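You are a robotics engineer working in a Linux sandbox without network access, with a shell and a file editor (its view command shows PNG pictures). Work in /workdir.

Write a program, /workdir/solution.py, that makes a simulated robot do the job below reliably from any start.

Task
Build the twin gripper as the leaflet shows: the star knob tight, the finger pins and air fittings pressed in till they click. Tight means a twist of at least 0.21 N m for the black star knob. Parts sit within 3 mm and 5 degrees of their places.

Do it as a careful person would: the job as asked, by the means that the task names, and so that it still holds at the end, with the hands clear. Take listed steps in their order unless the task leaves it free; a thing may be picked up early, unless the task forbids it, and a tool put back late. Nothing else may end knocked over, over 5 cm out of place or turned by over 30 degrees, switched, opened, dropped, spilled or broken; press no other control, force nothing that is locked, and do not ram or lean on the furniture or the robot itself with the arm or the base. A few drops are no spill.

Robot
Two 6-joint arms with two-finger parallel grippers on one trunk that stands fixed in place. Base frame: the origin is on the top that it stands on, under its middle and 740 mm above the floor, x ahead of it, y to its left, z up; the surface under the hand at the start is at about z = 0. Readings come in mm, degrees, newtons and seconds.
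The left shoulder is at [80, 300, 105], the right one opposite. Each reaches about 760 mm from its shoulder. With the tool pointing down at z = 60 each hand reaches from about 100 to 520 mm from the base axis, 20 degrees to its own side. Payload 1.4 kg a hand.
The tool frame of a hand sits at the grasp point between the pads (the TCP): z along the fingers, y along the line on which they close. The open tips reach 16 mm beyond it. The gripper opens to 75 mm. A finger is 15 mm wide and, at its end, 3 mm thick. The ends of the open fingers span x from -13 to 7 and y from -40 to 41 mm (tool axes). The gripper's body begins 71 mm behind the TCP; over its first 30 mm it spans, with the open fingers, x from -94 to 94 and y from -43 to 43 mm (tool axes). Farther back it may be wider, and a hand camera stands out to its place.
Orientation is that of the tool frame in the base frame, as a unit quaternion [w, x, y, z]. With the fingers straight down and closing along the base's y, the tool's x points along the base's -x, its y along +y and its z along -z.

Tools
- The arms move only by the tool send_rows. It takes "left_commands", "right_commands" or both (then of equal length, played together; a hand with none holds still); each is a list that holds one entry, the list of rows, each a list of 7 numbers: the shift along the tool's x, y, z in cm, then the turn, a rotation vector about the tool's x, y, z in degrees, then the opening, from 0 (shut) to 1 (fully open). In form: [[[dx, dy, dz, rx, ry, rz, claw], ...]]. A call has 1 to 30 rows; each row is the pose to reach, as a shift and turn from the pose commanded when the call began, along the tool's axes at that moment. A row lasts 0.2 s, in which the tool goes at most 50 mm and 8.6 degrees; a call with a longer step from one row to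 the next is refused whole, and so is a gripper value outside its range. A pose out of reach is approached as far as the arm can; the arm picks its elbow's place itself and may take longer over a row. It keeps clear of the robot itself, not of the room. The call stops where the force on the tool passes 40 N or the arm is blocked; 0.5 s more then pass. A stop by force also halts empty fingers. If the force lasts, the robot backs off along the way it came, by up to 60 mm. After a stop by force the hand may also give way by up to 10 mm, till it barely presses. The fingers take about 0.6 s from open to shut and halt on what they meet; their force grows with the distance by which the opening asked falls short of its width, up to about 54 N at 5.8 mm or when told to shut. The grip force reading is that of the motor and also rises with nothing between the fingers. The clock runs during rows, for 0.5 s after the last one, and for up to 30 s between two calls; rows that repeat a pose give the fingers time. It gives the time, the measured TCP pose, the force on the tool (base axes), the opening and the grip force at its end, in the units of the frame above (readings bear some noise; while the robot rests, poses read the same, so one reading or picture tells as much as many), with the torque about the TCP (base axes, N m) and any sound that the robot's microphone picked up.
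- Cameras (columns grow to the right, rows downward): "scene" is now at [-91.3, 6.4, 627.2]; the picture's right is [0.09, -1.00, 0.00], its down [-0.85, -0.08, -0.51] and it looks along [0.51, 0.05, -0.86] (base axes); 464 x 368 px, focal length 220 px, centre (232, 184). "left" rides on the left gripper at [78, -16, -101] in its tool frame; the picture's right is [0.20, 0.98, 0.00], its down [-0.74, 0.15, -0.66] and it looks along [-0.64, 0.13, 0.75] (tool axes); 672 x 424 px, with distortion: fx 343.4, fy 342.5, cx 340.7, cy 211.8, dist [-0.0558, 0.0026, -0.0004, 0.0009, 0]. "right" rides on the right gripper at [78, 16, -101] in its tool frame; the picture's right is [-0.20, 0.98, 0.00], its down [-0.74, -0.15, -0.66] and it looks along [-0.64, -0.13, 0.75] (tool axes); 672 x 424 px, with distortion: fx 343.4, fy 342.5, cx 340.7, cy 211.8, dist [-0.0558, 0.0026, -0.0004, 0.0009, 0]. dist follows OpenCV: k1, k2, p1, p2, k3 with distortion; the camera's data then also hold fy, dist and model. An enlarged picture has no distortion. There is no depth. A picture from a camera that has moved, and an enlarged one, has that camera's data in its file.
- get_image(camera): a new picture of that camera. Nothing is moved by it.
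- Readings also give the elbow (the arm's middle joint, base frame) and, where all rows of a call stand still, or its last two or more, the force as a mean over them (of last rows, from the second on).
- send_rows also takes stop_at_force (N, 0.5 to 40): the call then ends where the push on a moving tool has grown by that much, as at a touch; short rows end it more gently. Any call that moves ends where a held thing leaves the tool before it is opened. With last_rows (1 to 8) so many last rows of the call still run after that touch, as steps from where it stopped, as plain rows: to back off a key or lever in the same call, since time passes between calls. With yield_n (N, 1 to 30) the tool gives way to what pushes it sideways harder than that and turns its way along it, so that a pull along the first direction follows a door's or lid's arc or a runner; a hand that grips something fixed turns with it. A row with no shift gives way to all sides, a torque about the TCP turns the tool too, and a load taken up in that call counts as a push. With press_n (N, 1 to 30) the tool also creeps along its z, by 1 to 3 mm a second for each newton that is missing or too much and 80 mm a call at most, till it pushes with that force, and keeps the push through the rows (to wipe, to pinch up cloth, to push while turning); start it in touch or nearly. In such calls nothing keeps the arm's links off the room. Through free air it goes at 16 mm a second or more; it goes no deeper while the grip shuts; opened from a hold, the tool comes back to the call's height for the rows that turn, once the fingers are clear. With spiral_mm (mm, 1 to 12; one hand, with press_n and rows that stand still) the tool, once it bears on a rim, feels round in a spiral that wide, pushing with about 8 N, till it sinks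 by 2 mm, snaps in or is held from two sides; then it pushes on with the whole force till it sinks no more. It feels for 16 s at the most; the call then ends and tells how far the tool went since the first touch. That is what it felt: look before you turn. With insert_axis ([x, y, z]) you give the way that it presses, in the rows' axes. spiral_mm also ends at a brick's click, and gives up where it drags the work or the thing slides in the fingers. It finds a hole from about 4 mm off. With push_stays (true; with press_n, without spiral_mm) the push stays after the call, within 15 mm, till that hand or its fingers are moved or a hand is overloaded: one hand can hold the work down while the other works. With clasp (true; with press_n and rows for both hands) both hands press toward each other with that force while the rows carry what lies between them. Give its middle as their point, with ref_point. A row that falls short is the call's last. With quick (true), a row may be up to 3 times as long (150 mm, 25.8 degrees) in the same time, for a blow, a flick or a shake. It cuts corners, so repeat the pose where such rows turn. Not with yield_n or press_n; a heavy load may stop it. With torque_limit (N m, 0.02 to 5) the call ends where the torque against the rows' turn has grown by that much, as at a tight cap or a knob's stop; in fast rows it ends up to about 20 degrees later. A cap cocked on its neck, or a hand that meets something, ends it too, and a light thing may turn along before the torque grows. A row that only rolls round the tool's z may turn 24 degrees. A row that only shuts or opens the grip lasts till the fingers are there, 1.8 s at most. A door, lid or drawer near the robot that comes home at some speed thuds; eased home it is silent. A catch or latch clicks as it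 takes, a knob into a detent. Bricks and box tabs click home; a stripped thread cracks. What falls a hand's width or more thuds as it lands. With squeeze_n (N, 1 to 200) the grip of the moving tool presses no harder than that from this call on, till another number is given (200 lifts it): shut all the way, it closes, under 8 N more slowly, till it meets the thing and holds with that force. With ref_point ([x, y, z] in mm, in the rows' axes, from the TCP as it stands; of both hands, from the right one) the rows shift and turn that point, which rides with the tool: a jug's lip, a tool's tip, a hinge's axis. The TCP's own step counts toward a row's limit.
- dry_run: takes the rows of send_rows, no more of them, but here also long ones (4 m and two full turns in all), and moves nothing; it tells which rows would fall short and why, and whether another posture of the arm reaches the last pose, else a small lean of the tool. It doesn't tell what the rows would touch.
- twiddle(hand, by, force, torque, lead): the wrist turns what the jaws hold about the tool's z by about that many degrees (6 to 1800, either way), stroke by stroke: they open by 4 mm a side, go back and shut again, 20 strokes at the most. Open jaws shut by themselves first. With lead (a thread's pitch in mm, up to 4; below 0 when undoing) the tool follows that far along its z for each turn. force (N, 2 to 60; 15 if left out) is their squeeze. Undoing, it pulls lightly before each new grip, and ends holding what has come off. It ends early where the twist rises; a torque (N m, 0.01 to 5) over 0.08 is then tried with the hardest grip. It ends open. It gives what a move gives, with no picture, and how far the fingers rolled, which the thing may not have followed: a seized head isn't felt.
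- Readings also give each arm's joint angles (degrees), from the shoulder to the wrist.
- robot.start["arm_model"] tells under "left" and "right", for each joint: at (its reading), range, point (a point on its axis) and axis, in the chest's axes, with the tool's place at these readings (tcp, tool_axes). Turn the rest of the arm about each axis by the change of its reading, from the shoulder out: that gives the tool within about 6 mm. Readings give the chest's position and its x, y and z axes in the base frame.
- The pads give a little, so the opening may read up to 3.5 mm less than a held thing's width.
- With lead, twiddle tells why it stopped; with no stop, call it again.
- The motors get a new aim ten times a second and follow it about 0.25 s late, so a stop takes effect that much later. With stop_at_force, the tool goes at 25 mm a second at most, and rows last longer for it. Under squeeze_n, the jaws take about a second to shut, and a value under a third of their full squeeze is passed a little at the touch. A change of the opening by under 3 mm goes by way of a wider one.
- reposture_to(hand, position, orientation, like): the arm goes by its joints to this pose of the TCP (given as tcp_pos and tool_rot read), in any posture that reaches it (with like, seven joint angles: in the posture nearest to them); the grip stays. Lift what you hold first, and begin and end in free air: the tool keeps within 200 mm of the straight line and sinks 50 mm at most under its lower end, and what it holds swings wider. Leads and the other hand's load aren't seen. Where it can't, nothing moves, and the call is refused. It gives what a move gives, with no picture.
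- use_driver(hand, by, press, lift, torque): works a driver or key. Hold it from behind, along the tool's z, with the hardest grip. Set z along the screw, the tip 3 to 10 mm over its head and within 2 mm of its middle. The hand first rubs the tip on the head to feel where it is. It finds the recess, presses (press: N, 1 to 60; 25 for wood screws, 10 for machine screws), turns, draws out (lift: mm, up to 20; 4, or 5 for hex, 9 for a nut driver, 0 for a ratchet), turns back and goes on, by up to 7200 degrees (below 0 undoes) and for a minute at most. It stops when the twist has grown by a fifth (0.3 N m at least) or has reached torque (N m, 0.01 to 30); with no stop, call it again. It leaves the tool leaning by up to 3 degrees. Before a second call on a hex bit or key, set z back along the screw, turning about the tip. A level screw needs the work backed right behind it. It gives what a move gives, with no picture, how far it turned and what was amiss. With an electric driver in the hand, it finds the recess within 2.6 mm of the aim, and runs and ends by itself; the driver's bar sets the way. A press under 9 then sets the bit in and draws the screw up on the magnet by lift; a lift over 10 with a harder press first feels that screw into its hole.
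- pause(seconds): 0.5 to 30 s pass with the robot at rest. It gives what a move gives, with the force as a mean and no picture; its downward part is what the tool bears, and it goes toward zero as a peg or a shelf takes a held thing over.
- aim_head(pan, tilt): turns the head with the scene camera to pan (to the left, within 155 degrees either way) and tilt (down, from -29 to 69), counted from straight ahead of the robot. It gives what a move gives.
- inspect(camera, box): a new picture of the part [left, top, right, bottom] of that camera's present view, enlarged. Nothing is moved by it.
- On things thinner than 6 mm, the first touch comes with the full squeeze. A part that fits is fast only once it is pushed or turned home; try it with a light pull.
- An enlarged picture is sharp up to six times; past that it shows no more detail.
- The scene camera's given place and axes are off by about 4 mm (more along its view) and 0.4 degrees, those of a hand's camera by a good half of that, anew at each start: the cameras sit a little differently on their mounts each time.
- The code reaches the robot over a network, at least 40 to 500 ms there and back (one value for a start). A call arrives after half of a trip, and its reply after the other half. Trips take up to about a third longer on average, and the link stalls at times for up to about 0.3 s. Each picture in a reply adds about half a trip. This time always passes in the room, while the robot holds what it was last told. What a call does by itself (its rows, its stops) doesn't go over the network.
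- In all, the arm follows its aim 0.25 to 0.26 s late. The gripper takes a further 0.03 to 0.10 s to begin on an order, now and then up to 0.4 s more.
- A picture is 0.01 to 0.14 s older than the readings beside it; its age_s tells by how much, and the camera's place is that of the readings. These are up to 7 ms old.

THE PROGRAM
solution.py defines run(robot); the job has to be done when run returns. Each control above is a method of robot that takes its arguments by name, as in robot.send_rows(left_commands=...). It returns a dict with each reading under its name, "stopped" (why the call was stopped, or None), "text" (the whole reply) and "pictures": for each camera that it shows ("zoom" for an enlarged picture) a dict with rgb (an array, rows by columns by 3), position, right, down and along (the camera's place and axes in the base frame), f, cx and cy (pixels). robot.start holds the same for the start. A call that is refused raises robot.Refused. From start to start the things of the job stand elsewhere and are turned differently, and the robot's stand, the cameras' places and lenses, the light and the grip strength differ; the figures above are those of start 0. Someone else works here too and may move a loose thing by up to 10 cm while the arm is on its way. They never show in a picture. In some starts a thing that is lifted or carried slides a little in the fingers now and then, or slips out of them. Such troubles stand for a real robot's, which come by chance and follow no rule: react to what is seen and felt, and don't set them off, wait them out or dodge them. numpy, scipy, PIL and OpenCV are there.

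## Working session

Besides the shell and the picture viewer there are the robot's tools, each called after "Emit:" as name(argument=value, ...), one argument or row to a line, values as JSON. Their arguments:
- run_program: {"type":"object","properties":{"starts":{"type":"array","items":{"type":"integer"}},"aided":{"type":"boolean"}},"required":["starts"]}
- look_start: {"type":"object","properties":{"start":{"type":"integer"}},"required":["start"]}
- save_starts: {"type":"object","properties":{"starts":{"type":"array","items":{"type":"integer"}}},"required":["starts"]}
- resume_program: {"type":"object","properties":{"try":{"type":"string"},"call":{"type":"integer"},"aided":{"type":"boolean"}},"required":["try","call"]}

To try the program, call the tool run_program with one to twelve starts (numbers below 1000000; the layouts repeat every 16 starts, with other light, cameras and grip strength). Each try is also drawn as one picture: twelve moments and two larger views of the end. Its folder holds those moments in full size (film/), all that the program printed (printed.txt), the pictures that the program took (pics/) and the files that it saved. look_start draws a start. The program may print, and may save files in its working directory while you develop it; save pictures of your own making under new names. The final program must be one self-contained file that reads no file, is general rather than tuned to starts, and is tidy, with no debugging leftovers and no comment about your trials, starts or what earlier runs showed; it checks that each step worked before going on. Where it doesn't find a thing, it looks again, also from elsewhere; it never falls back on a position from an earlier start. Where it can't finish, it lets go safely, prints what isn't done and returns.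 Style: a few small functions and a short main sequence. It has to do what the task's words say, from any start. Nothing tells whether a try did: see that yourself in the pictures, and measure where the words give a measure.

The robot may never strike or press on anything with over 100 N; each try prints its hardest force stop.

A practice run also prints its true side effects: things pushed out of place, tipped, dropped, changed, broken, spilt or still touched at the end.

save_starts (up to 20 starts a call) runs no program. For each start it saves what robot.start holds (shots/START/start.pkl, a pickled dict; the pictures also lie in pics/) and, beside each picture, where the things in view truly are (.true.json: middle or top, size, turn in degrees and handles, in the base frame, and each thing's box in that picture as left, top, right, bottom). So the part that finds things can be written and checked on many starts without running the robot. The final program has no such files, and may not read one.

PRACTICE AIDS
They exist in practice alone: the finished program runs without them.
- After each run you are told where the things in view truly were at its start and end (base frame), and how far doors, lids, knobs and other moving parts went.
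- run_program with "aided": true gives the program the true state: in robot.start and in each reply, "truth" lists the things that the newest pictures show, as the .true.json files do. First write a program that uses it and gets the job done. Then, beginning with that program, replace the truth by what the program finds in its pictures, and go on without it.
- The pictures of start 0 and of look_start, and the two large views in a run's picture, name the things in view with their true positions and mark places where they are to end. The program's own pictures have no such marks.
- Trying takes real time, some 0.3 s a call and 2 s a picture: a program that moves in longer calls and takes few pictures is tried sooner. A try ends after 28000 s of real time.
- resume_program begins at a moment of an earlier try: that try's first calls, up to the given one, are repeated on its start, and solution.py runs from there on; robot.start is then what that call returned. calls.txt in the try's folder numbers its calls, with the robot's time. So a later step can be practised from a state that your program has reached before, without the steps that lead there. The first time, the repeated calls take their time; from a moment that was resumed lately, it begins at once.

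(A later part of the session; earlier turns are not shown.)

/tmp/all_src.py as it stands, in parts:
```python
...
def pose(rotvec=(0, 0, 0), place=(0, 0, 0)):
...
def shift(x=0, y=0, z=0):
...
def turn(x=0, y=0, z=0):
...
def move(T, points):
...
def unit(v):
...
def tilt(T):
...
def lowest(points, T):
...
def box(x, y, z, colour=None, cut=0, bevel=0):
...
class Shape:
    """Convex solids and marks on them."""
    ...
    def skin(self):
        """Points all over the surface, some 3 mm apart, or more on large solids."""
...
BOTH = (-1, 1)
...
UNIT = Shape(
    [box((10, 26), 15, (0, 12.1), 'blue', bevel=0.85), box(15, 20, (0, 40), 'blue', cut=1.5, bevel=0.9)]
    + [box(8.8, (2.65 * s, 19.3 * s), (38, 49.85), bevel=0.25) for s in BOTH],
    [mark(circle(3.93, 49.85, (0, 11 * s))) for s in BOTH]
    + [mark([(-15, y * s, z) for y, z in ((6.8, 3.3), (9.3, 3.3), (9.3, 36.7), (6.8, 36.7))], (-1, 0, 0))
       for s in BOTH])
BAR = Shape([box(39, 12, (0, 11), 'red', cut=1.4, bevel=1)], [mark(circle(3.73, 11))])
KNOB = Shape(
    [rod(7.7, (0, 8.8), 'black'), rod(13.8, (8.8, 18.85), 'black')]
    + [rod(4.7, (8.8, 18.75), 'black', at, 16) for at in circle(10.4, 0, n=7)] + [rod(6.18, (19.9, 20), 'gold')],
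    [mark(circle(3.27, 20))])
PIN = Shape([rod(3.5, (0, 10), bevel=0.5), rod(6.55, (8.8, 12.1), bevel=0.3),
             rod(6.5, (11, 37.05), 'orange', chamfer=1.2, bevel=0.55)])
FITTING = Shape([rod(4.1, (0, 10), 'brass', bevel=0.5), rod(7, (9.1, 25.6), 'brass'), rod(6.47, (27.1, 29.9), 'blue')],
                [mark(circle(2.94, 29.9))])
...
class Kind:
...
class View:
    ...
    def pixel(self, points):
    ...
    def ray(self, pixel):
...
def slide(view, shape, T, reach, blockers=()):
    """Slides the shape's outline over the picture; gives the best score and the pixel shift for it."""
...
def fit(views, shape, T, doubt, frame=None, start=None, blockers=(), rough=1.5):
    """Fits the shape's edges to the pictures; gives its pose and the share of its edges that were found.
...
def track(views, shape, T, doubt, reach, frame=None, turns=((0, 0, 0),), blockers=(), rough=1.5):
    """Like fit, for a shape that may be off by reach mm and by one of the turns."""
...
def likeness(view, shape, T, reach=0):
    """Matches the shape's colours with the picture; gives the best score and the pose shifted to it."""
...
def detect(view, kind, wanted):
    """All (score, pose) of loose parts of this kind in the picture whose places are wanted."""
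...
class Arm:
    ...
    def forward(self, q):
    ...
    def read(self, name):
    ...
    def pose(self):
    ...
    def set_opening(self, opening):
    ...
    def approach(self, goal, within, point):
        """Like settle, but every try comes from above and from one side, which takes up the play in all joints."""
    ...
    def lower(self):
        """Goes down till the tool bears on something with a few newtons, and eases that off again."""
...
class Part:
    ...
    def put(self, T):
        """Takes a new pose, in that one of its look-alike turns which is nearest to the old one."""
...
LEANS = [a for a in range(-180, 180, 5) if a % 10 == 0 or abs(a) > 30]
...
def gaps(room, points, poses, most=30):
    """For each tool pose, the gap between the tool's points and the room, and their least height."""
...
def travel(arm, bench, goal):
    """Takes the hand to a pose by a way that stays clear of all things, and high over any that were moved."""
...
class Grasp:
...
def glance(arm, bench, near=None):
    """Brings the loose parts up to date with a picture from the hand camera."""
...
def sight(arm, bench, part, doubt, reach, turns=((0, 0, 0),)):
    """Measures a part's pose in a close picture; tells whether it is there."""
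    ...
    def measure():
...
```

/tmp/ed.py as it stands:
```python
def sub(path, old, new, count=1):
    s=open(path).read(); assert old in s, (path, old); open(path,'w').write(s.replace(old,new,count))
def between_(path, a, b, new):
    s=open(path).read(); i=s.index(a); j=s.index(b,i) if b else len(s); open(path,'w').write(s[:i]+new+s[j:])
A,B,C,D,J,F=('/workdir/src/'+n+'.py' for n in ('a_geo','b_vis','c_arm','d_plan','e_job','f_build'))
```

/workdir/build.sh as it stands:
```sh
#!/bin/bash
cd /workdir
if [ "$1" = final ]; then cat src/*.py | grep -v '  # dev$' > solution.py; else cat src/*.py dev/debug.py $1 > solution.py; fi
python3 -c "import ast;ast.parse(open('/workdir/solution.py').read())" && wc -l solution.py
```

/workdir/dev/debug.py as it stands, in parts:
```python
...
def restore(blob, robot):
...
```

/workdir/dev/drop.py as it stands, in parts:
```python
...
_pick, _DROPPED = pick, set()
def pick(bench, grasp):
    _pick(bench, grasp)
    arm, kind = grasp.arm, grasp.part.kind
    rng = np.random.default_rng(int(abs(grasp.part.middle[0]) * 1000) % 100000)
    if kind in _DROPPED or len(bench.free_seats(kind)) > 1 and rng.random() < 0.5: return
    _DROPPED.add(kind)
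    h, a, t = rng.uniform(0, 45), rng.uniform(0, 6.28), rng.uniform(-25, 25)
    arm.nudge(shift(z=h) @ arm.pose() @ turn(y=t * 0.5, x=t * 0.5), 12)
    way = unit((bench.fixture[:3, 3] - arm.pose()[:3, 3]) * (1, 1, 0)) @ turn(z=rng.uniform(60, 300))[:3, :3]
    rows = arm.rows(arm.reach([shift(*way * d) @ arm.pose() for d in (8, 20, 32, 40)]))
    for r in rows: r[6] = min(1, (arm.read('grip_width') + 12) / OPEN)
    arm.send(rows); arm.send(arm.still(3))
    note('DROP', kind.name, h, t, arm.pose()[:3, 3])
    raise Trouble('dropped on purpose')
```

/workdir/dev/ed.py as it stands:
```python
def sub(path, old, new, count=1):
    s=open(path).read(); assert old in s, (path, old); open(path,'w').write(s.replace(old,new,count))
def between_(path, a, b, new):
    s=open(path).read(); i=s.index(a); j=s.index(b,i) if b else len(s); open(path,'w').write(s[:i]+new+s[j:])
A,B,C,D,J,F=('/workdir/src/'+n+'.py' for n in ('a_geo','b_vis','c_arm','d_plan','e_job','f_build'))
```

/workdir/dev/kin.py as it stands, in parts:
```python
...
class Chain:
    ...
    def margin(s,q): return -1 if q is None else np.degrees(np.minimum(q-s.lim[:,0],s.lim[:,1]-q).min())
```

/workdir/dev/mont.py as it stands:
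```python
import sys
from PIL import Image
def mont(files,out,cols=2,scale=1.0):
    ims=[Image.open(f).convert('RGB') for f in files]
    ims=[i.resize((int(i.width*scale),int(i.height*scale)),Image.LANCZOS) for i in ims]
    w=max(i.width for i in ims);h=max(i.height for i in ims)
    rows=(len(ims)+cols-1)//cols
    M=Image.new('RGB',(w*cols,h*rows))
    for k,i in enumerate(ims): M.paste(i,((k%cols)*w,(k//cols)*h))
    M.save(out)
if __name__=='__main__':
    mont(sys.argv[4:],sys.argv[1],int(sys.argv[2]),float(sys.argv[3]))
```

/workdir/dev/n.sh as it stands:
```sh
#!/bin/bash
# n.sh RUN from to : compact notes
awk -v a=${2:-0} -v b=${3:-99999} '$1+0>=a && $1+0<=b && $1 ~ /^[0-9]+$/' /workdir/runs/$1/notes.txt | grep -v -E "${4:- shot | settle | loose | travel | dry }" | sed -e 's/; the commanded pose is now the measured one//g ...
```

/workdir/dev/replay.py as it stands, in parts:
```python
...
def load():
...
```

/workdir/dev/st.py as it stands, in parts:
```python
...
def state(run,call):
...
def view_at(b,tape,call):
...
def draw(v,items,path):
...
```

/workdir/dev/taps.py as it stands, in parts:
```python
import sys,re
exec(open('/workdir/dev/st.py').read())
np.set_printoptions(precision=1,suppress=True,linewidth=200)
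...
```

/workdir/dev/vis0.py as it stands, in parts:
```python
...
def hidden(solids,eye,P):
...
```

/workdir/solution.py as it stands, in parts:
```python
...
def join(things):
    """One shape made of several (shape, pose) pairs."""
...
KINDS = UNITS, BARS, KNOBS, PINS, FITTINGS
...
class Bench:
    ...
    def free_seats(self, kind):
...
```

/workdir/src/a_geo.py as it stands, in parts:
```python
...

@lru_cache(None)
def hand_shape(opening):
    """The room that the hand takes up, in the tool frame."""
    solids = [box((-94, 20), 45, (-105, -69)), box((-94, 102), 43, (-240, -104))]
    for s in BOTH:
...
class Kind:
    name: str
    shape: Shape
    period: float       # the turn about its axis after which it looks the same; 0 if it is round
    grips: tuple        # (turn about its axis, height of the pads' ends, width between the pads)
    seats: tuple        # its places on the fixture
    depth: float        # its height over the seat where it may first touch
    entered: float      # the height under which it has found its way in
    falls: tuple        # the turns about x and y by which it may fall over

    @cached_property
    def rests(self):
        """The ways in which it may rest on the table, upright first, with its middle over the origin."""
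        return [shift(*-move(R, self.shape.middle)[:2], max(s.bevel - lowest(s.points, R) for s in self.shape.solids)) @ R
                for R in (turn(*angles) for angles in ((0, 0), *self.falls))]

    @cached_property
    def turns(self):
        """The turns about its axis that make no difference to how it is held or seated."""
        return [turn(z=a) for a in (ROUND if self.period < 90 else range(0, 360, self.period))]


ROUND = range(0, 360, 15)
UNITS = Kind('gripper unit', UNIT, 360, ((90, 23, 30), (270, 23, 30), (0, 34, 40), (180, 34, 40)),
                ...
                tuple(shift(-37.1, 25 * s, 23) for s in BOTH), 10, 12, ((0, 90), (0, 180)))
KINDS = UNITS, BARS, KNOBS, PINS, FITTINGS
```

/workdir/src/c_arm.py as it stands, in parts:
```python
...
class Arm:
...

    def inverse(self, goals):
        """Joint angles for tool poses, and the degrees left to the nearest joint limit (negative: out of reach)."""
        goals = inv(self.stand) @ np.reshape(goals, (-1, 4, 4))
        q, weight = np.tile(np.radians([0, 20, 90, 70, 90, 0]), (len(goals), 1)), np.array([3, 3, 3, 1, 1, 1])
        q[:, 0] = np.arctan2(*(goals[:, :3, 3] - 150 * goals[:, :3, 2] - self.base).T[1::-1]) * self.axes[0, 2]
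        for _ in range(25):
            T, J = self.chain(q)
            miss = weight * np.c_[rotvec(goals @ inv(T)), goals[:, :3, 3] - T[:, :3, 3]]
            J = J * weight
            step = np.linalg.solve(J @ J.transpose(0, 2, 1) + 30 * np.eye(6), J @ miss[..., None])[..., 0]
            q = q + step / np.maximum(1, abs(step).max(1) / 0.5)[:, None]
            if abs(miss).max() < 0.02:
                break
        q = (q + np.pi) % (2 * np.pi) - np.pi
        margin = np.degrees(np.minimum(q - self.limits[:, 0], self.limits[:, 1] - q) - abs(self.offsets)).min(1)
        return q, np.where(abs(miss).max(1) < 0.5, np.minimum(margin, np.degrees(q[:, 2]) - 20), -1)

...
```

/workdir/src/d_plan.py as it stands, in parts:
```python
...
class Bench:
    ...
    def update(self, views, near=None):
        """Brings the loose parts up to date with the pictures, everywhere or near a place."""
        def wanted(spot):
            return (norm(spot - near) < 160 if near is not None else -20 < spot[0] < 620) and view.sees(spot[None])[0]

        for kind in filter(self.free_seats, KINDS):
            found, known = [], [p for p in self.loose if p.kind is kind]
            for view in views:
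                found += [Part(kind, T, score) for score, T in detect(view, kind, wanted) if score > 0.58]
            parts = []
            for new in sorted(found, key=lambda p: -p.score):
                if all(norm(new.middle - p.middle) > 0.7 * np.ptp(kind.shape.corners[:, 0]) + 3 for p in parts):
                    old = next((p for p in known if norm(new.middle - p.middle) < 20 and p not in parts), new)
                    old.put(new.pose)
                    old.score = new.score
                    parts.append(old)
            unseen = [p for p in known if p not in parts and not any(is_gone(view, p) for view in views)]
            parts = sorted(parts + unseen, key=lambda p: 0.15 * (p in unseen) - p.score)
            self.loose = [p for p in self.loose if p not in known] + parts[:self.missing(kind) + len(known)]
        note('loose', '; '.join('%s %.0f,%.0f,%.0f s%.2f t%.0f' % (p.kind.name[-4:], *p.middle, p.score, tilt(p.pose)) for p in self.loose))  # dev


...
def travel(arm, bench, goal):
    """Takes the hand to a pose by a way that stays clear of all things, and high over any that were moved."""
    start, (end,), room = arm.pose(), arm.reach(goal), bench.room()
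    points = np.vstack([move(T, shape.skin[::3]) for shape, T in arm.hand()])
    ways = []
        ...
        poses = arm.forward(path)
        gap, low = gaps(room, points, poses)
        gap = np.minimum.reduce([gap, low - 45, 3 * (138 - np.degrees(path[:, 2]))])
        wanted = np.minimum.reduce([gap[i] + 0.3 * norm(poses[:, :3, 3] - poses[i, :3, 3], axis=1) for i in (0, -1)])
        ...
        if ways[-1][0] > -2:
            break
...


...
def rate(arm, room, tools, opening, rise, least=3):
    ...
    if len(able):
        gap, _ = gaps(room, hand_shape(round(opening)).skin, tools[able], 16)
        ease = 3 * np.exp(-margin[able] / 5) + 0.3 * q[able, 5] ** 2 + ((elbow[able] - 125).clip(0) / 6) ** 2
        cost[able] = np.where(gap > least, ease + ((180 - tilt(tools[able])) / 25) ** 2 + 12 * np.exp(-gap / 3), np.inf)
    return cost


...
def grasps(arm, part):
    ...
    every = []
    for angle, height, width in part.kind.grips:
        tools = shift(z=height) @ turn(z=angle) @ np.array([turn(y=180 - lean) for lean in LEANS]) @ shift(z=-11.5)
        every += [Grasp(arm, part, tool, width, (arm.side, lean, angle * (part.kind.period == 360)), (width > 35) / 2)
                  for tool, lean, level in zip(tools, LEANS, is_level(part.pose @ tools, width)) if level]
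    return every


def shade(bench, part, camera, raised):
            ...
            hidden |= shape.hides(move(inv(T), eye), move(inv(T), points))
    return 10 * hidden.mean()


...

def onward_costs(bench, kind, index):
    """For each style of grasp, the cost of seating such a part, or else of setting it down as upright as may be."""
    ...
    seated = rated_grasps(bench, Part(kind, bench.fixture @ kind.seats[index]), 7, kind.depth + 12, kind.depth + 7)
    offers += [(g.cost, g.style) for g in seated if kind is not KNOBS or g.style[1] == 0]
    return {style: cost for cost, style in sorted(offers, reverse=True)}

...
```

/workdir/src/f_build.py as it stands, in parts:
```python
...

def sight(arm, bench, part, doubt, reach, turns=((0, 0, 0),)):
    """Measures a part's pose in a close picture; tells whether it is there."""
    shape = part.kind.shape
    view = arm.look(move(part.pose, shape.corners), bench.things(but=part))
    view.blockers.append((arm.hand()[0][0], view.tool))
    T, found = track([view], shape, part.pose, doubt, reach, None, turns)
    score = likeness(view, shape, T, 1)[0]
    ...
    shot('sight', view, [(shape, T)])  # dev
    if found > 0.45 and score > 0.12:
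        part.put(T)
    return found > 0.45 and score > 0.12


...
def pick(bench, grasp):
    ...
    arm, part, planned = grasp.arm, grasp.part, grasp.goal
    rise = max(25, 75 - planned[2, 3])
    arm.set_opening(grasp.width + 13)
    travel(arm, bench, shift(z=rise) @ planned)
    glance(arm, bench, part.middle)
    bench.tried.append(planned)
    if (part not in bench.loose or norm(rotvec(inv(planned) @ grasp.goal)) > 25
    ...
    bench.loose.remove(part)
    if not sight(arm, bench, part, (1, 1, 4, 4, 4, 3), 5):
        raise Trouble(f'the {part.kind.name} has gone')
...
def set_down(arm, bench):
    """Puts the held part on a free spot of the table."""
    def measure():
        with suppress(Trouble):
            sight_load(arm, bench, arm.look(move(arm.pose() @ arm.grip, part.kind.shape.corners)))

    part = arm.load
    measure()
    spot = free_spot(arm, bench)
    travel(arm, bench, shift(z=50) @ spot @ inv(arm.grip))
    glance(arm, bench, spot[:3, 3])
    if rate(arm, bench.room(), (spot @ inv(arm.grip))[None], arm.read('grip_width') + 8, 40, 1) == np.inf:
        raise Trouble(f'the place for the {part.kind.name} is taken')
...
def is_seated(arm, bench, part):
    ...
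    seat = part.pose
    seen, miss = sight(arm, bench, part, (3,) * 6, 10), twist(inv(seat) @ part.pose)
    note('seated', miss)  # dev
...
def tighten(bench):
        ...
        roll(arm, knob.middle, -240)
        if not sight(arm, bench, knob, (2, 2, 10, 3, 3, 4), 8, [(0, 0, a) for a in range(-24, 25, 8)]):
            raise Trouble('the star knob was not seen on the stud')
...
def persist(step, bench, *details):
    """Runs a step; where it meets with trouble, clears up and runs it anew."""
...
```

View /tmp/m.png

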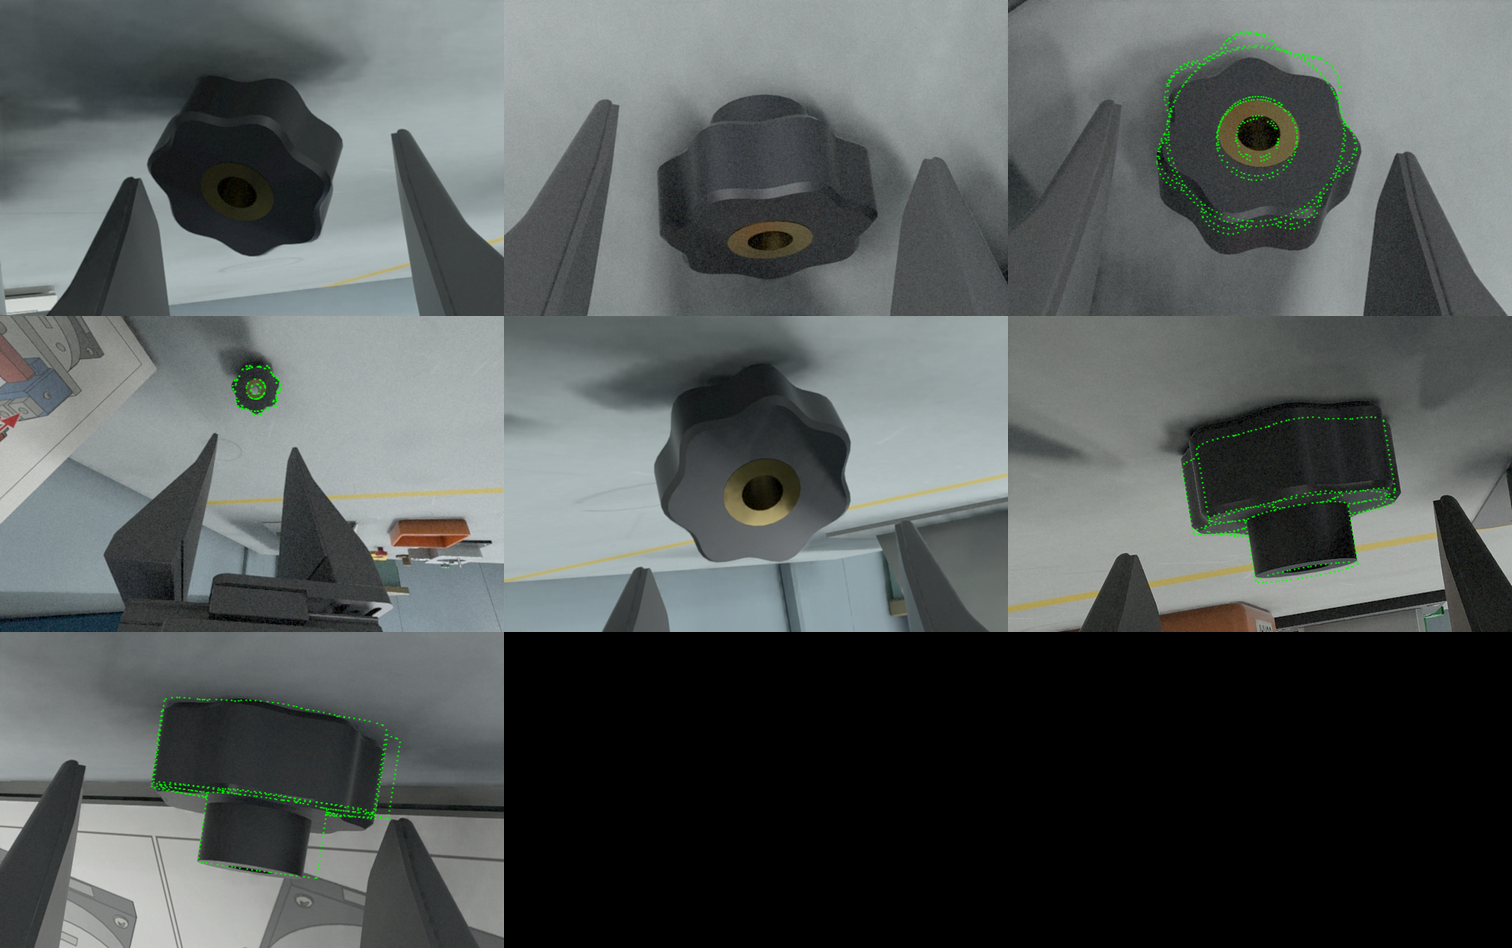

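```bash
cd /workdir; cat > /tmp/kf.py <<'E'
exec(open('/workdir/dev/st.py').read())
np.set_printoptions(precision=1,suppress=True)
k=0
for run,calls in (('029_start50',(562,587,611,732,812)),('029_start47',(443,)),('029_start48',(685,))):
    for c in calls:
        b,t=state(run,c); v=view_at(b,t,c)
        L=[l for l in open(f'/workdir/runs/{run}/notes.txt') if 'PLAN star' in l and int(l.split()[0])<=c][-1]
        mid=np.array(L[L.rindex('[')+1:L.rindex(']')].split(),float); res=[]
        for tl in ((40,55,70) if '50' in run else (180,)):
          for h in (range(0,360,15) if tl<170 else (0,)):
            for r in (0,13,26,39):
                T=shift(*mid)@turn(z=h)@turn(y=-tl)@turn(z=r)@shift(*-KNOB.middle)
                s,step=slide(v,KNOB,T,8*v.f/norm(mid-v.eye)); ray=unit(v.ray(v.pixel(mid)+step))
                res.append((s,shift(*v.eye+ray*norm(mid-v.eye)-mid)@T))
        res=[fit([v],KNOB,T,(10,10,10,6,6,6)) for s,T in sorted(res,key=lambda r:-r[0])[:10]]
        T,f=max(res,key=lambda r:r[1]); up=T[2,:3]
        print(run,c,round(f,2),round(float(likeness(v,KNOB,T,1)[0]),2),move(T,KNOB.middle),'tilt',round(tilt(T),1),'head',np.degrees(np.arctan2(T[1,2],T[0,2])).round(),'roll',(np.degrees(np.arctan2(-up[1],-up[0]))%(360/7)).round(),'low',lowest(KNOB.corners,T).round(1))
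        draw(v,[(KNOB,T)],f'/tmp/k{k}.png'); k+=1
E
python3 /tmp/kf.py; python3 dev/mont.py /tmp/m.png 4 0.56 /tmp/k[0-6].png
```

```text
029_start50 562 0.54 0.68 [230.1 160.9  14.2] tilt 43.9 head -124.0 roll 48.0 low 1.3
029_start50 587 0.51 0.58 [229.6 161.9  14.7] tilt 42.7 head -122.0 roll 49.0 low 1.8
029_start50 611 0.6 0.63 [231.  160.2  14.2] tilt 43.9 head -124.0 roll 47.0 low 1.3
029_start50 732 0.68 0.63 [232.8 163.3  13.7] tilt 43.7 head -122.0 roll 49.0 low 0.8
029_start50 812 0.69 0.7 [434.9 205.9  13.7] tilt 47.5 head -121.0 roll 10.0 low 0.8
029_start47 443 0.36 0.65 [126.8 245.3  13.4] tilt 179.2 head 103.0 roll 9.0 low 3.3
029_start48 685 0.35 0.65 [428.4 113.2  10.8] tilt 178.5 head 14.0 roll 6.0 low 0.7
```

View /tmp/m.png

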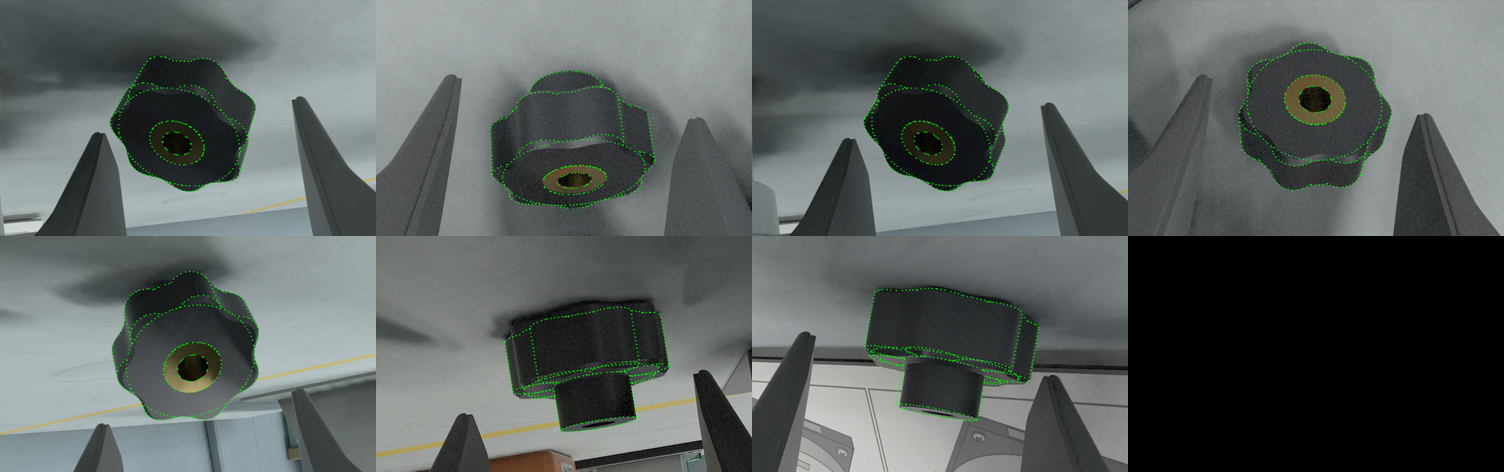

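```bash
cd /workdir; python3 - <<'E'
exec(open('dev/ed.py').read())
sub(A,'''

@lru_cache(None)
def hand_shape''','''WRIST = Shape([box((-142, -70), 32, (-200, -130))])


@lru_cache(None)
def hand_shape''')
sub(A,"grips: tuple        # (turn about its axis, height of the pads' ends, width between the pads)","grips: list         # (pose of the pads' ends on it, width between the pads)")
sub(A,"falls: tuple        # the turns about x and y by which it may fall over","falls: tuple        # the turns about x and y by which it may fall over, after one about its axis")
sub(A,"for R in (turn(*angles) for angles in ((0, 0), *self.falls))]","for R in (turn(x, y) @ turn(z=z) for x, y, z in ((0, 0, 0), *self.falls))]")
between_(A,"ROUND = range(0, 360, 15)","KINDS = UNITS",'''def grips(angles, height, width, tip=0):
    return [(shift(z=height) @ turn(x=tip) @ turn(z=a), width) for a in angles]


ROUND = range(0, 360, 15)
UNITS = Kind('gripper unit', UNIT, 360, grips((90, 270), 23, 30) + grips((0, 180), 34, 40),
             tuple(shift(0, 55 * s, 42) @ turn(z=-90 * s) for s in BOTH), 9, 5,
             ((90, 0, 0), (-90, 0, 0), (0, -90, 0), (0, 111, 0), (0, 180, 0)))
BARS = Kind('clamp bar', BAR, 180, grips((0, 180), 6.5, 23.9) + grips((0, 180), 5.5, 11, 90),
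            (shift(z=54) @ turn(z=90),), 28, 16, ((90, 0, 0),))
KNOBS = Kind('star knob', KNOB, 360 / 7, grips(ROUND, 10.5, 30.5), (shift(z=65),), 9.5, 8.5,
             ((0, -45, 0), (0, -45, 17), (0, -45, 34), (0, -90, 0), (0, -90, 26), (0, 180, 0)))
PINS = Kind('finger pin', PIN, 0, grips(ROUND, 23, 12.9),
            tuple(shift(11 * a, 55 * b, 83) for a in BOTH for b in BOTH), 10, 12, ((0, 90, 0), (0, 180, 0)))
FITTINGS = Kind('air fitting', FITTING, 0, grips(ROUND, 20, 14),
                tuple(shift(-37.1, 25 * s, 23) for s in BOTH), 10, 12, ((0, 90, 0), (0, 180, 0)))
''')
sub(C,'''    def inverse(self, goals):''','''    def wrist(self, q):
        """The wrist's frame: that of the tool, were the last two joints in their middles."""
        return self.forward(q * (1, 1, 1, 1, 0, 0) + (0, 0, 0, 0, np.pi / 2, 0))

    def inverse(self, goals):''')
sub(D,"gap = np.minimum.reduce([gap, low - 45, 3 * (138 - np.degrees(path[:, 2]))])",
 "gap = np.minimum.reduce([gap, gaps(room, WRIST.skin[::3], arm.wrist(path))[0], low - 45, 3 * (138 - np.degrees(path[:, 2]))])")
sub(D,'''        gap, _ = gaps(room, hand_shape(round(opening)).skin, tools[able], 16)
        ease = 3 * np.exp(-margin[able] / 5) + 0.3 * q[able, 5] ** 2 + ((elbow[able] - 125).clip(0) / 6) ** 2
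''','''        gap = np.minimum(gaps(room, hand_shape(round(opening)).skin, tools[able], 16)[0],
                         gaps(room, WRIST.skin, arm.wrist(q[able]), 21)[0] - 5)
        cramp = (elbow[able] - 125).clip(0) / 6, (abs(np.degrees(q[able, 0])) - 70).clip(0) / 8
        ease = 3 * np.exp(-margin[able] / 5) + 0.3 * q[able, 5] ** 2 + np.square(cramp).sum(0)
''')
sub(D,'''    for angle, height, width in part.kind.grips:
        tools = shift(z=height) @ turn(z=angle) @ np.array([turn(y=180 - lean) for lean in LEANS]) @ shift(z=-11.5)
        every += [Grasp(arm, part, tool, width, (arm.side, lean, angle * (part.kind.period == 360)), (width > 35) / 2)
''','''    for i, (pads, width) in enumerate(part.kind.grips):
        tools = pads @ np.array([turn(y=180 - lean) for lean in LEANS]) @ shift(z=-11.5)
        every += [Grasp(arm, part, tool, width, (arm.side, lean, width, i * (part.kind.period == 360)), (width > 35) / 2)
''')
sub(D,"return 10 * hidden.mean()","return 8 * hidden.mean() + 60 * hidden.mean() ** 2")
sub(D,'''    offers += [(g.cost, g.style) for g in seated if kind is not KNOBS or g.style[1] == 0]
''','''    offers += [(g.cost, g.style) for g in seated if (can_screw(g) if kind is KNOBS else g.style[1] <= 40)]
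''')
sub(D,'''def onward_costs(''','''def can_screw(grasp):
    return grasp.style[1] == 0 and grasp.arm.inverse(shift(z=12) @ grasp.goal)[1][0] > 7


def onward_costs(''')
sub(F,'''def sight(arm, bench, part, doubt, reach, turns=((0, 0, 0),)):
    """Measures a part's pose in a close picture; tells whether it is there."""
    shape = part.kind.shape
''','''def sight(arm, bench, part):
    """Measures a part's pose in a close picture; tells whether it is there."""
    shape, tip = part.kind.shape, 1.5 if tilt(part.pose) < 10 else 8
    turns = np.outer(range(-24, 25, 8) if part.kind is KNOBS else [0], part.pose[:3, 2])
''')
sub(F,"track([view], shape, part.pose, doubt, reach, None, turns)","track([view], shape, part.pose, (tip, tip, 8, 4, 4, 4), 8, None, turns)")
sub(F,'''    if found > 0.45 and score > 0.12:
        part.put(T)
    return found > 0.45 and score > 0.12
''','''    seen = found > 0.45 and score > 0.12 or found > 0.3 and score > 0.6
    if seen:
        part.put(T)
    return seen
''')
sub(F,'''    rise = max(25, 75 - planned[2, 3])
    arm.set_opening(grasp.width + 13)
    travel(arm, bench, shift(z=rise) @ planned)
    glance(arm, bench, part.middle)
''','''    rise = max(25, 75 - planned[2, 3])
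    arm.set_opening(grasp.width + 13)
    hover(arm, bench, shift(z=rise) @ planned, part.middle)
''')
sub(F,'''def pick(bench, grasp):''','''def hover(arm, bench, tool, place):
    """Goes to a pose above a place, but steep enough for the camera to look down, and sees what stands there."""
    lean = np.degrees(np.arctan2(-tool[2, 0], -tool[2, 2]))
    travel(arm, bench, tool @ turn(y=max(lean - 20, 0)))
    glance(arm, bench, place)


def pick(bench, grasp):''')
sub(F,"sight(arm, bench, part, (1, 1, 4, 4, 4, 3), 5)","sight(arm, bench, part)")
sub(F,'''    travel(arm, bench, shift(z=50) @ spot @ inv(arm.grip))
    glance(arm, bench, spot[:3, 3])
''','''    hover(arm, bench, shift(z=50) @ spot @ inv(arm.grip), spot[:3, 3])
''')
sub(F,'''    measure()
    arm.approach(shift(z=7) @ spot @ inv(arm.grip), 1, arm.grip[:3, 3])
    arm.lower()
    part.pose = spot
    bench.loose.append(part)
''','''    measure()
    tipping = part.kind is BARS and tilt(spot) > 45     # let go aslant, a bar on its edge falls flat
    arm.approach(shift(z=7 + 4 * tipping) @ spot @ turn(x=35 * tipping) @ inv(arm.grip), 1, arm.grip[:3, 3])
    arm.lower()
    part.pose = spot
    bench.loose += [part] * (not tipping)
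''')
sub(F,"sight(arm, bench, part, (3,) * 6, 10)","sight(arm, bench, part)")
sub(F,"sight(arm, bench, knob, (2, 2, 10, 3, 3, 4), 8, [(0, 0, a) for a in range(-24, 25, 8)])","sight(arm, bench, knob)")
sub(D,'''            for view in views:
                found += [Part(kind, T, score) for score, T in detect(view, kind, wanted) if score > 0.58]
''','''            for view in views:
                found += [Part(kind, T, score) for score, T in detect(view, kind, wanted)]
            found = [new for new in found if new.score + 0.08 * any(norm(new.middle - p.middle) < 20 for p in known) > 0.58]
''')
E
./build.sh; cat dev/resume.py; grep -n "style\[" src/*.py
```

```text
1524 solution.py
"""resume.py STATEFILE script.py : script defines go(bench, **extra)"""
import sys,base64,glob
src=''.join(open(f).read() for f in sorted(glob.glob('/workdir/src/*.py'))+['/workdir/dev/debug.py',sys.argv[2]])
src+=f'''
def _run(spy):
    import base64
    bench, extra = restore(base64.b64decode({base64.b64encode(open(sys.argv[1],'rb').read())!r}), spy)
    go(bench, **extra)
'''
open('/workdir/solution.py','w').write(src)
src/d_plan.py:212:    return grasp.style[1] == 0 and grasp.arm.inverse(shift(z=12) @ grasp.goal)[1][0] > 7
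src/d_plan.py:220:    offers += [(g.cost, g.style) for g in seated if (can_screw(g) if kind is KNOBS else g.style[1] <= 40)]
```

```bash
cd /workdir; grep -c "def hover" src/f_build.py; grep -n "DROP" runs/029_start{47,48,52}/notes.txt | cut -c1-90; ls runs/029_start47/state_04* runs/029_start52/state_0[12]* runs/029_start48/state_0[16]*
cat > dev/resume.py <<'E'
"""resume.py script.py STATEFILE... : script defines go(bench, **extra); the state is chosen by the robot's time"""
import sys,base64,glob,pickle,os
src=''.join(open(f).read() for f in sorted(glob.glob('/workdir/src/*.py'))+['/workdir/dev/debug.py',sys.argv[1]])
blobs={}
for f in sys.argv[2:]:
    tape=pickle.load(open(os.path.dirname(f)+'/tape.pkl','rb')); c=int(f[-8:-4])
    while 'time_s' not in tape[c][2]: c-=1
    blobs[float(tape[c][2]['time_s'])]=base64.b64encode(open(f,'rb').read())
src+=f'''
def _run(spy):
    import base64
    blobs = {blobs!r}
    bench, extra = restore(base64.b64decode(blobs[min(blobs, key=lambda t: abs(t - spy.start['time_s']))]), spy)
    for arm in bench.arms: arm.reading = spy.start
    go(bench, **extra)
'''
open('/workdir/solution.py','w').write(src); print(list(blobs))
E
cat > dev/x1.py <<'E'
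def go(bench, **extra):
    persist(install, bench, next(k for k in KINDS if bench.free_seats(k)))
E
```

```text
1
runs/029_start47/notes.txt:64:  62 DROP gripper unit 28.87 -12.92 [298.64 167.4  125.59]
runs/029_start47/notes.txt:313: 342 DROP clamp bar 23.19 15.73 [368.51 208.56  98.38]
runs/029_start47/notes.txt:361: 416 DROP star knob 10.23 7.22 [192.59 203.14  98.91]
runs/029_start48/notes.txt:63:  62 DROP gripper unit 14.31 -4.90 [198.26 228.09 105.46]
runs/029_start48/notes.txt:112: 126 DROP finger pin 24.08 0.10 [190.68  44.41 116.28]
runs/029_start48/notes.txt:506: 532 DROP clamp bar 12.46 -1.14 [394.96 -96.33  85.6 ]
runs/029_start48/notes.txt:607: 660 DROP star knob 3.22 14.70 [408.71  15.95  84.39]
runs/029_start52/notes.txt:113: 115 DROP gripper unit 39.80 0.63 [238.93 148.08 133.76]
runs/029_start52/notes.txt:167: 186 DROP clamp bar 12.47 20.35 [ 436.28 -135.09   88.75]
runs/029_start47/state_0402.pkl
runs/029_start47/state_0420.pkl
runs/029_start47/state_0446.pkl
runs/029_start48/state_0108.pkl
runs/029_start48/state_0113.pkl
runs/029_start48/state_0129.pkl
runs/029_start48/state_0605.pkl
runs/029_start48/state_0618.pkl
runs/029_start48/state_0641.pkl
runs/029_start48/state_0646.pkl
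runs/029_start48/state_0664.pkl
runs/029_start48/state_0687.pkl
runs/029_start52/state_0119.pkl
runs/029_start52/state_0166.pkl
runs/029_start52/state_0171.pkl
runs/029_start52/state_0189.pkl
runs/029_start52/state_0268.pkl
```

```bash
cd /workdir; python3 dev/resume.py dev/x1.py runs/029_start47/state_0420.pkl runs/029_start52/state_0189.pkl runs/029_start48/state_0129.pkl runs/029_start48/state_0664.pkl
```

```text
[820.2, 381.5, 334.1, 1347.0]
```

Emit:
resume_program(
  try="029_start52",
  call=189,
)

```text
start 52: the program ran to its end; ended at 1273 s after 670 calls; force stops 0; side effects: tg bar is still touched; picture: runs/030_start52/film.png
truly, at the start (base frame, mm): blue gripper unit middle [302.0, 74.0, 25.0], turned -105.0 degrees; blue gripper unit middle [274.0, 149.0, 25.0], turned 132.0 degrees; red clamp bar middle [403.0, -105.0, 6.0], turned -26.0 degrees; black star knob middle [98.0, 33.0, 10.0], turned 26.0 degrees; leaflet middle [573.0, -102.0, 133.0], turned -85.0 degrees; green lens middle [320.0, -525.0, 19.0], turned -90.0 degrees; scrap tray middle [235.0, 530.0, 14.0], turned -90.0 degrees; white top cap middle [225.0, -525.0, 9.0], turned -90.0 degrees; red lamp unit middle [325.0, -610.0, 19.0], turned -90.0 degrees; black terminal base middle [230.0, -610.0, 15.0], turned -90.0 degrees; leaflet middle [449.0, 690.0, 133.0], turned -90.0 degrees
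truly, at the end (base frame, mm): blue gripper unit middle [280.0, -80.0, 67.0], turned 90.0 degrees; blue gripper unit middle [275.0, -2.0, 67.0], turned -94.0 degrees; red clamp bar middle [282.0, -29.0, 86.0], turned 90.0 degrees; orange finger pin middle [431.0, 48.0, 19.0], turned -105.0 degrees; orange finger pin middle [150.0, -23.0, 19.0], turned 91.0 degrees; orange finger pin middle [353.0, -183.0, 19.0], turned -36.0 degrees; orange finger pin middle [103.0, -148.0, 19.0], turned 128.0 degrees; black star knob middle [98.0, 33.0, 10.0], turned 26.0 degrees; brass air fitting middle [184.0, 32.0, 15.0], turned -163.0 degrees; brass air fitting middle [68.0, -90.0, 15.0], turned 169.0 degrees; scrap tray middle [235.0, 530.0, 14.0], turned -90.0 degrees; leaflet middle [573.0, -102.0, 133.0], turned -85.0 degrees; leaflet middle [449.0, 690.0, 133.0], turned -90.0 degrees
Trouble: the right arm was stopped in row 6 (right hand): the arm was blocked (hand on something outside); the commanded pose is now the measured one.
Trouble: the clamp bar is not where it was.
Trouble: the clamp bar is not where it was.
Trouble: the clamp bar is not where it was.
Trouble: the left arm was stopped in row 5 (left hand): the held thing left the tool; the commanded pose is now the measured one.
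Trouble: the right hand is held back.
Trouble: the right arm was stopped in row 10 (right hand): the held thing left the tool; the commanded pose is now the measured one.
Trouble: the clamp bar is not where it was.
Trouble: the clamp bar is not where it was.
Trouble: the right hand is held back.
Trouble: the right arm was stopped in row 5 (right hand): the held thing left the tool; the commanded pose is now the measured one.
Trouble: the right hand is held back.
EXC Trouble('install did not work out')
```

Emit:
resume_program(
  try="029_start47",
  call=420,
)

```text
start 47: the program ran to its end; ended at 2267 s after 844 calls; force stops 0; side effects: none; picture: runs/031_start47/film.png
truly, at the start (base frame, mm): blue gripper unit middle [262.0, 156.0, 25.0], turned -89.0 degrees; blue gripper unit middle [129.0, 51.0, 25.0], turned 115.0 degrees; red clamp bar middle [405.0, 187.0, 6.0], turned -71.0 degrees; orange finger pin middle [298.0, -290.0, 19.0], turned -60.0 degrees; orange finger pin middle [441.0, -78.0, 19.0], turned -169.0 degrees; orange finger pin middle [307.0, -346.0, 19.0], turned 37.0 degrees; orange finger pin middle [386.0, -180.0, 19.0], turned 127.0 degrees; black star knob middle [161.0, 205.0, 10.0], turned -42.0 degrees; yellow lamp unit middle [235.0, -390.0, 19.0], turned -90.0 degrees; green lens middle [320.0, -475.0, 19.0], turned -90.0 degrees; leaflet middle [566.0, -81.0, 133.0], turned -90.0 degrees; white top cap middle [225.0, -475.0, 9.0], turned -90.0 degrees; red lamp unit middle [325.0, -560.0, 19.0], turned -90.0 degrees; black terminal base middle [230.0, -560.0, 15.0], turned -90.0 degrees; scrap tray middle [235.0, 580.0, 14.0], turned -90.0 degrees; leaflet middle [549.0, -680.0, 133.0], turned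 -90.0 degrees
truly, at the end (base frame, mm): blue gripper unit middle [280.0, -29.0, 67.0], turned 90.0 degrees; blue gripper unit middle [280.0, 69.0, 67.0], turned -91.0 degrees; red clamp bar middle [280.0, 21.0, 60.0], turned 90.0 degrees; orange finger pin middle [298.0, -290.0, 19.0], turned -60.0 degrees; orange finger pin middle [441.0, -78.0, 19.0], turned -169.0 degrees; orange finger pin middle [307.0, -346.0, 19.0], turned 37.0 degrees; orange finger pin middle [386.0, -180.0, 19.0], turned 127.0 degrees; black star knob middle [280.0, 20.0, 81.0], turned 77.0 degrees; brass air fitting middle [390.0, 4.0, 15.0], turned -16.0 degrees; brass air fitting middle [145.0, -178.0, 15.0], turned 104.0 degrees; yellow lamp unit middle [235.0, -390.0, 19.0], turned -90.0 degrees; white top cap middle [225.0, -475.0, 9.0], turned -90.0 degrees; green lens middle [320.0, -475.0, 19.0], turned -90.0 degrees; black terminal base middle [230.0, -560.0, 15.0], turned -90.0 degrees; red lamp unit middle [325.0, -560.0, 19.0], turned -90.0 degrees; scrap tray middle [235.0, 580.0, 14.0], turned -90.0 degrees
Trouble: the left hand is held back.
Trouble: the star knob has gone.
Trouble: the star knob does not go in.
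Trouble: the star knob does not go in.
```

Emit:
resume_program(
  try="029_start48",
  call=129,
)

```text
start 48: the program ran to its end; ended at 945 s after 520 calls; force stops 0; side effects: none; picture: runs/032_start48/film.png
truly, at the start (base frame, mm): blue gripper unit middle [265.0, 334.0, 25.0], turned 36.0 degrees; blue gripper unit middle [186.0, 198.0, 25.0], turned 143.0 degrees; red clamp bar middle [389.0, -52.0, 6.0], turned -66.0 degrees; black star knob middle [409.0, 53.0, 10.0], turned -87.0 degrees; green lens middle [320.0, -425.0, 19.0], turned -90.0 degrees; yellow lamp unit middle [235.0, -340.0, 19.0], turned -90.0 degrees; red lamp unit middle [325.0, -510.0, 19.0], turned -90.0 degrees; leaflet middle [550.0, -56.0, 133.0], turned -93.0 degrees; black terminal base middle [230.0, -510.0, 15.0], turned -90.0 degrees; leaflet middle [549.0, -630.0, 133.0], turned -90.0 degrees; scrap tray middle [235.0, 630.0, 14.0], turned -90.0 degrees
truly, at the end (base frame, mm): blue gripper unit middle [280.0, 21.0, 67.0], turned 90.0 degrees; blue gripper unit middle [280.0, 120.0, 67.0], turned -90.0 degrees; red clamp bar middle [389.0, -52.0, 6.0], turned -66.0 degrees; orange finger pin middle [265.0, 155.0, 7.0], turned -70.0 degrees; black star knob middle [409.0, 53.0, 10.0], turned -87.0 degrees; brass air fitting middle [205.0, 76.0, 7.0], turned -173.0 degrees; white top cap middle [225.0, -425.0, 9.0], turned -90.0 degrees; green lens middle [320.0, -425.0, 19.0], turned -90.0 degrees; black terminal base middle [230.0, -510.0, 15.0], turned -90.0 degrees; yellow lamp unit middle [235.0, -340.0, 19.0], turned -90.0 degrees; red lamp unit middle [325.0, -510.0, 19.0], turned -90.0 degrees; scrap tray middle [235.0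, 630.0, 14.0], turned -90.0 degrees; leaflet middle [549.0, -630.0, 133.0], turned -90.0 degrees; leaflet middle [449.0, 790.0, 133.0], turned -90.0 degrees
```

```bash
cd /workdir; dev/n.sh 030_start52 0 9999 " shot | settle | travel | dry | approach | loose " 175 | head -70
```

```text
 15 PLAN clamp bar None right ('right', -180, 11, 0) 0.79 [ 407.69 -103.63 11.5 ]
 21 sight clamp bar 0.91 0.93 [ 0.14 -0.2 0.2 1.55 -0.54 -0.52]
 27 gripped 10.60 54.50 [ 0.12 -127.19 127.35 0.01 5.15 11.91]
 29 load 0.97 [ 0.57 -1.07 -0.26 -0.41 0.77 -3.56]
 57 spots ['47.0 165,126 t90', '46.9 258,125 t90', '48.0 213,125 t90', '47.9 214,169 t90', '46.5 168,125 t90', '46.4 211,125 t90', '46.9 210,126 t90', '47.0 164,125 t90', '46.
 61 load 0.91 [-0.09 -0.22 0.11 0.05 -0.03 2.02]
 71 > {} ['stopped in row 6 (right hand): the arm was blocked (hand on something outside)'] F [-0.8, -0.5, -0.9] w 10.60 t 491.50
 71 TROUBLE the right arm was stopped in row 6 (right hand): the arm was blocked (hand on something outside)
 73 load 0.87 [ 0.03 -0.18 -0.06 -0.06 -0.02 0.12]
 162 spots ['47.1 165,126 t90', '49.4 258,125 t90', '48.9 254,115 t90', '49.1 164,115 t90', '48.4 209,115 t90', '49.1 213,125 t90', '49.7 214,169 t90', '49.2 162,115 t90', '47
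 166 load 0.89 [-0.09 0.37 0.09 -0.06 -0.02 0.19]
 194 PLAN clamp bar None right ('right', -175, 11, 0) 1.30 [162.93 128.39 11.87]
 198 TROUBLE the clamp bar is not where it was
 202 PLAN clamp bar None left ('left', 160, 11, 0) 1.01 [164.2 127.77 12.01]
 205 TROUBLE the clamp bar is not where it was
 213 PLAN clamp bar None right ('right', -175, 11, 0) 5.19 [163.09 130.45 11.01]
 216 TROUBLE the clamp bar is not where it was
 225 PLAN clamp bar None right ('right', -150, 11, 0) 4.19 [164.38 128.09 12.39]
 231 sight clamp bar 0.91 0.86 [-0.01 -0.32 -0.67 -1.68 1.64 -1.46]
 235 gripped 10.60 54.20 [ 29.8 -110.17 110.49 -0.56 5.42 10.38]
 237 load 0.75 [ 0.17 0.46 0.09 -0.23 0.12 -0.46]
 296 spots ['49.2 250,211 t90', '47.5 250,123 t90', '48.0 251,214 t90', '47.7 160,121 t90', '48.2 204,165 t90', '47.1 254,125 t90', '48.7 207,170 t90', '47.7 160,119 t90', '48
 300 load 0.80 [ 0.05 -0.5 0.08 -0.07 -0.1 0.44]
 333 PLAN clamp bar 0 left ('left', 10, 23.9, 0) 0.54 [299.98 119.28 4.95]
 339 sight clamp bar 0.87 0.90 [ 0.26 0.88 0.48 -0.87 0.56 2.11]
 346 gripped 23.60 53.50 [ 0.22 -170.01 -0.03 1.66 0.18 17.18]
 347 > {} ['stopped in row 5 (left hand): the held thing left the tool'] F [-0.3, 0.0, -1.2] w 0.00 t 799.00
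 347 TROUBLE the left arm was stopped in row 5 (left hand): the held thing left the tool
 365 PLAN clamp bar 0 right ('right', 30, 23.9, 0) 1.61 [293.94 123.79 4.42]
 372 sight clamp bar 0.75 0.90 [ 0.16 0.25 0.04 -0.62 1.94 1.47]
 374 gripped 23.20 54.00 [ 0.28 -149.73 0.42 3.97 -0.17 17.96]
 377 load 0.77 [-0.05 0.08 0.13 0.2 0.24 0.2 ]
 378 seat 0.54 [ 0.23 -0.21 -0.33 1.77 -3.87 0.59]
 381 load 0.78 [ 0.04 -0.03 -0.02 0.01 -0.01 0. ]
 382 seat 0.53 [ 0.25 -0.12 -0.37 1.48 -3.62 0.1 ]
 394 TAP clamp bar 0 [-1.25 -1.77 0.18 3.74 -2.24 33.29]
 402 TROUBLE the right hand is held back
 404 load 0.74 [ 0.33 -6.31 -0.37 0.88 0.12 -0.9 ]
 441 spots ['2.0 255,120 t0', '3.3 210,165 t0', '3.7 210,165 t0', '2.5 165,120 t0', '2.5 255,120 t0', '2.6 165,120 t0', '5.4 255,210 t0', '2.1 345,120 t0', '4.9 165,120 t0', '
 445 load 0.72 [-0.12 0.38 0.17 -0.61 -0.07 0.43]
 461 PLAN clamp bar 0 right ('right', 10, 23.9, 0) 0.46 [255. 120. 5.5]
 468 sight clamp bar 0.83 0.89 [ 0.43 0.53 0.11 -0.04 1.45 1.98]
 471 gripped 23.60 54.00 [ 0.03 -169.68 0.35 1.21 0.53 18.03]
 473 > {} ['stopped in row 10 (right hand): the held thing left the tool'] F [-0.6, -1.1, 0.0] w 0.00 t 962.60
 473 TROUBLE the right arm was stopped in row 10 (right hand): the held thing left the tool
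 491 PLAN clamp bar 0 right ('right', 10, 23.9, 0) 0.36 [237.84 104.89 4.66]
 495 TROUBLE the clamp bar is not where it was
 498 PLAN clamp bar 0 right ('right', 10, 23.9, 0) 0.42 [268.28 103.03 5.5 ]
 501 TROUBLE the clamp bar is not where it was
 504 PLAN clamp bar 0 right ('right', 10, 23.9, 0) 0.61 [291.41 100.32 5.12]
 509 sight clamp bar 0.85 0.90 [0.37 0.54 0.05 0.11 1.1 2.03]
 514 gripped 23.20 53.70 [ 0.11 -170.03 -0.43 0.81 -0.6 17.84]
 517 load 0.86 [-1.06 0.34 0.35 1.33 0.57 0.43]
 518 seat 0.59 [ 0.36 -0.35 -0.18 0.29 -2.9 -0.2 ]
 521 load 0.89 [ 0.02 -0.17 -0.01 0.01 -0. 0.01]
 522 seat 0.56 [ 0.25 -0.3 -0.14 0.33 -2.9 -0.4 ]
 534 TAP clamp bar 0 [-0.39 -0.6 0.17 -0.92 -0.36 27.27]
 537 TROUBLE the right hand is held back
 539 load 0.76 [ 1.07 -22.94 0.01 1.15 0.01 -0.14]
 582 spots ['3.6 345,120 t0', '4.8 255,165 t0', '5.1 255,120 t0', '5.3 255,165 t0', '4.3 255,120 t0', '4.2 165,120 t0', '4.7 210,165 t0', '10.7 210,165 t0', '3.3 165,120 t0', 
 587 load 0.75 [ 0.47 0.24 0.07 -0.63 -0.11 0.61]
 602 PLAN clamp bar 0 right ('right', 10, 23.9, 0) 1.98 [165. 120. 5.5]
 609 sight clamp bar 0.79 0.88 [ 0.11 1.11 0.19 -1.57 2.28 2.35]
 615 gripped 23.60 54.10 [ 0.01 -169.98 -0.14 1.14 0.27 17.74]
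 616 > {} ['stopped in row 5 (right hand): the held thing left the tool'] F [-0.4, 1.1, -0.3] w 0.00 t 1161.80
 616 TROUBLE the right arm was stopped in row 5 (right hand): the held thing left the tool
 637 PLAN clamp bar 0 right ('right', 10, 23.9, 0) 5.66 [163.41 117.36 5.42]
 644 sight clamp bar 0.79 0.88 [ 0.2 -1.33 -0.04 1.91 -2.03 2.66]
 648 gripped 23.20 54.20 [179.28 0.08 -15.36 1.13 0.07 16.98]
 652 load 0.88 [ 0.07 -0.45 0.28 -2.4 -0.04 4.1 ]
```

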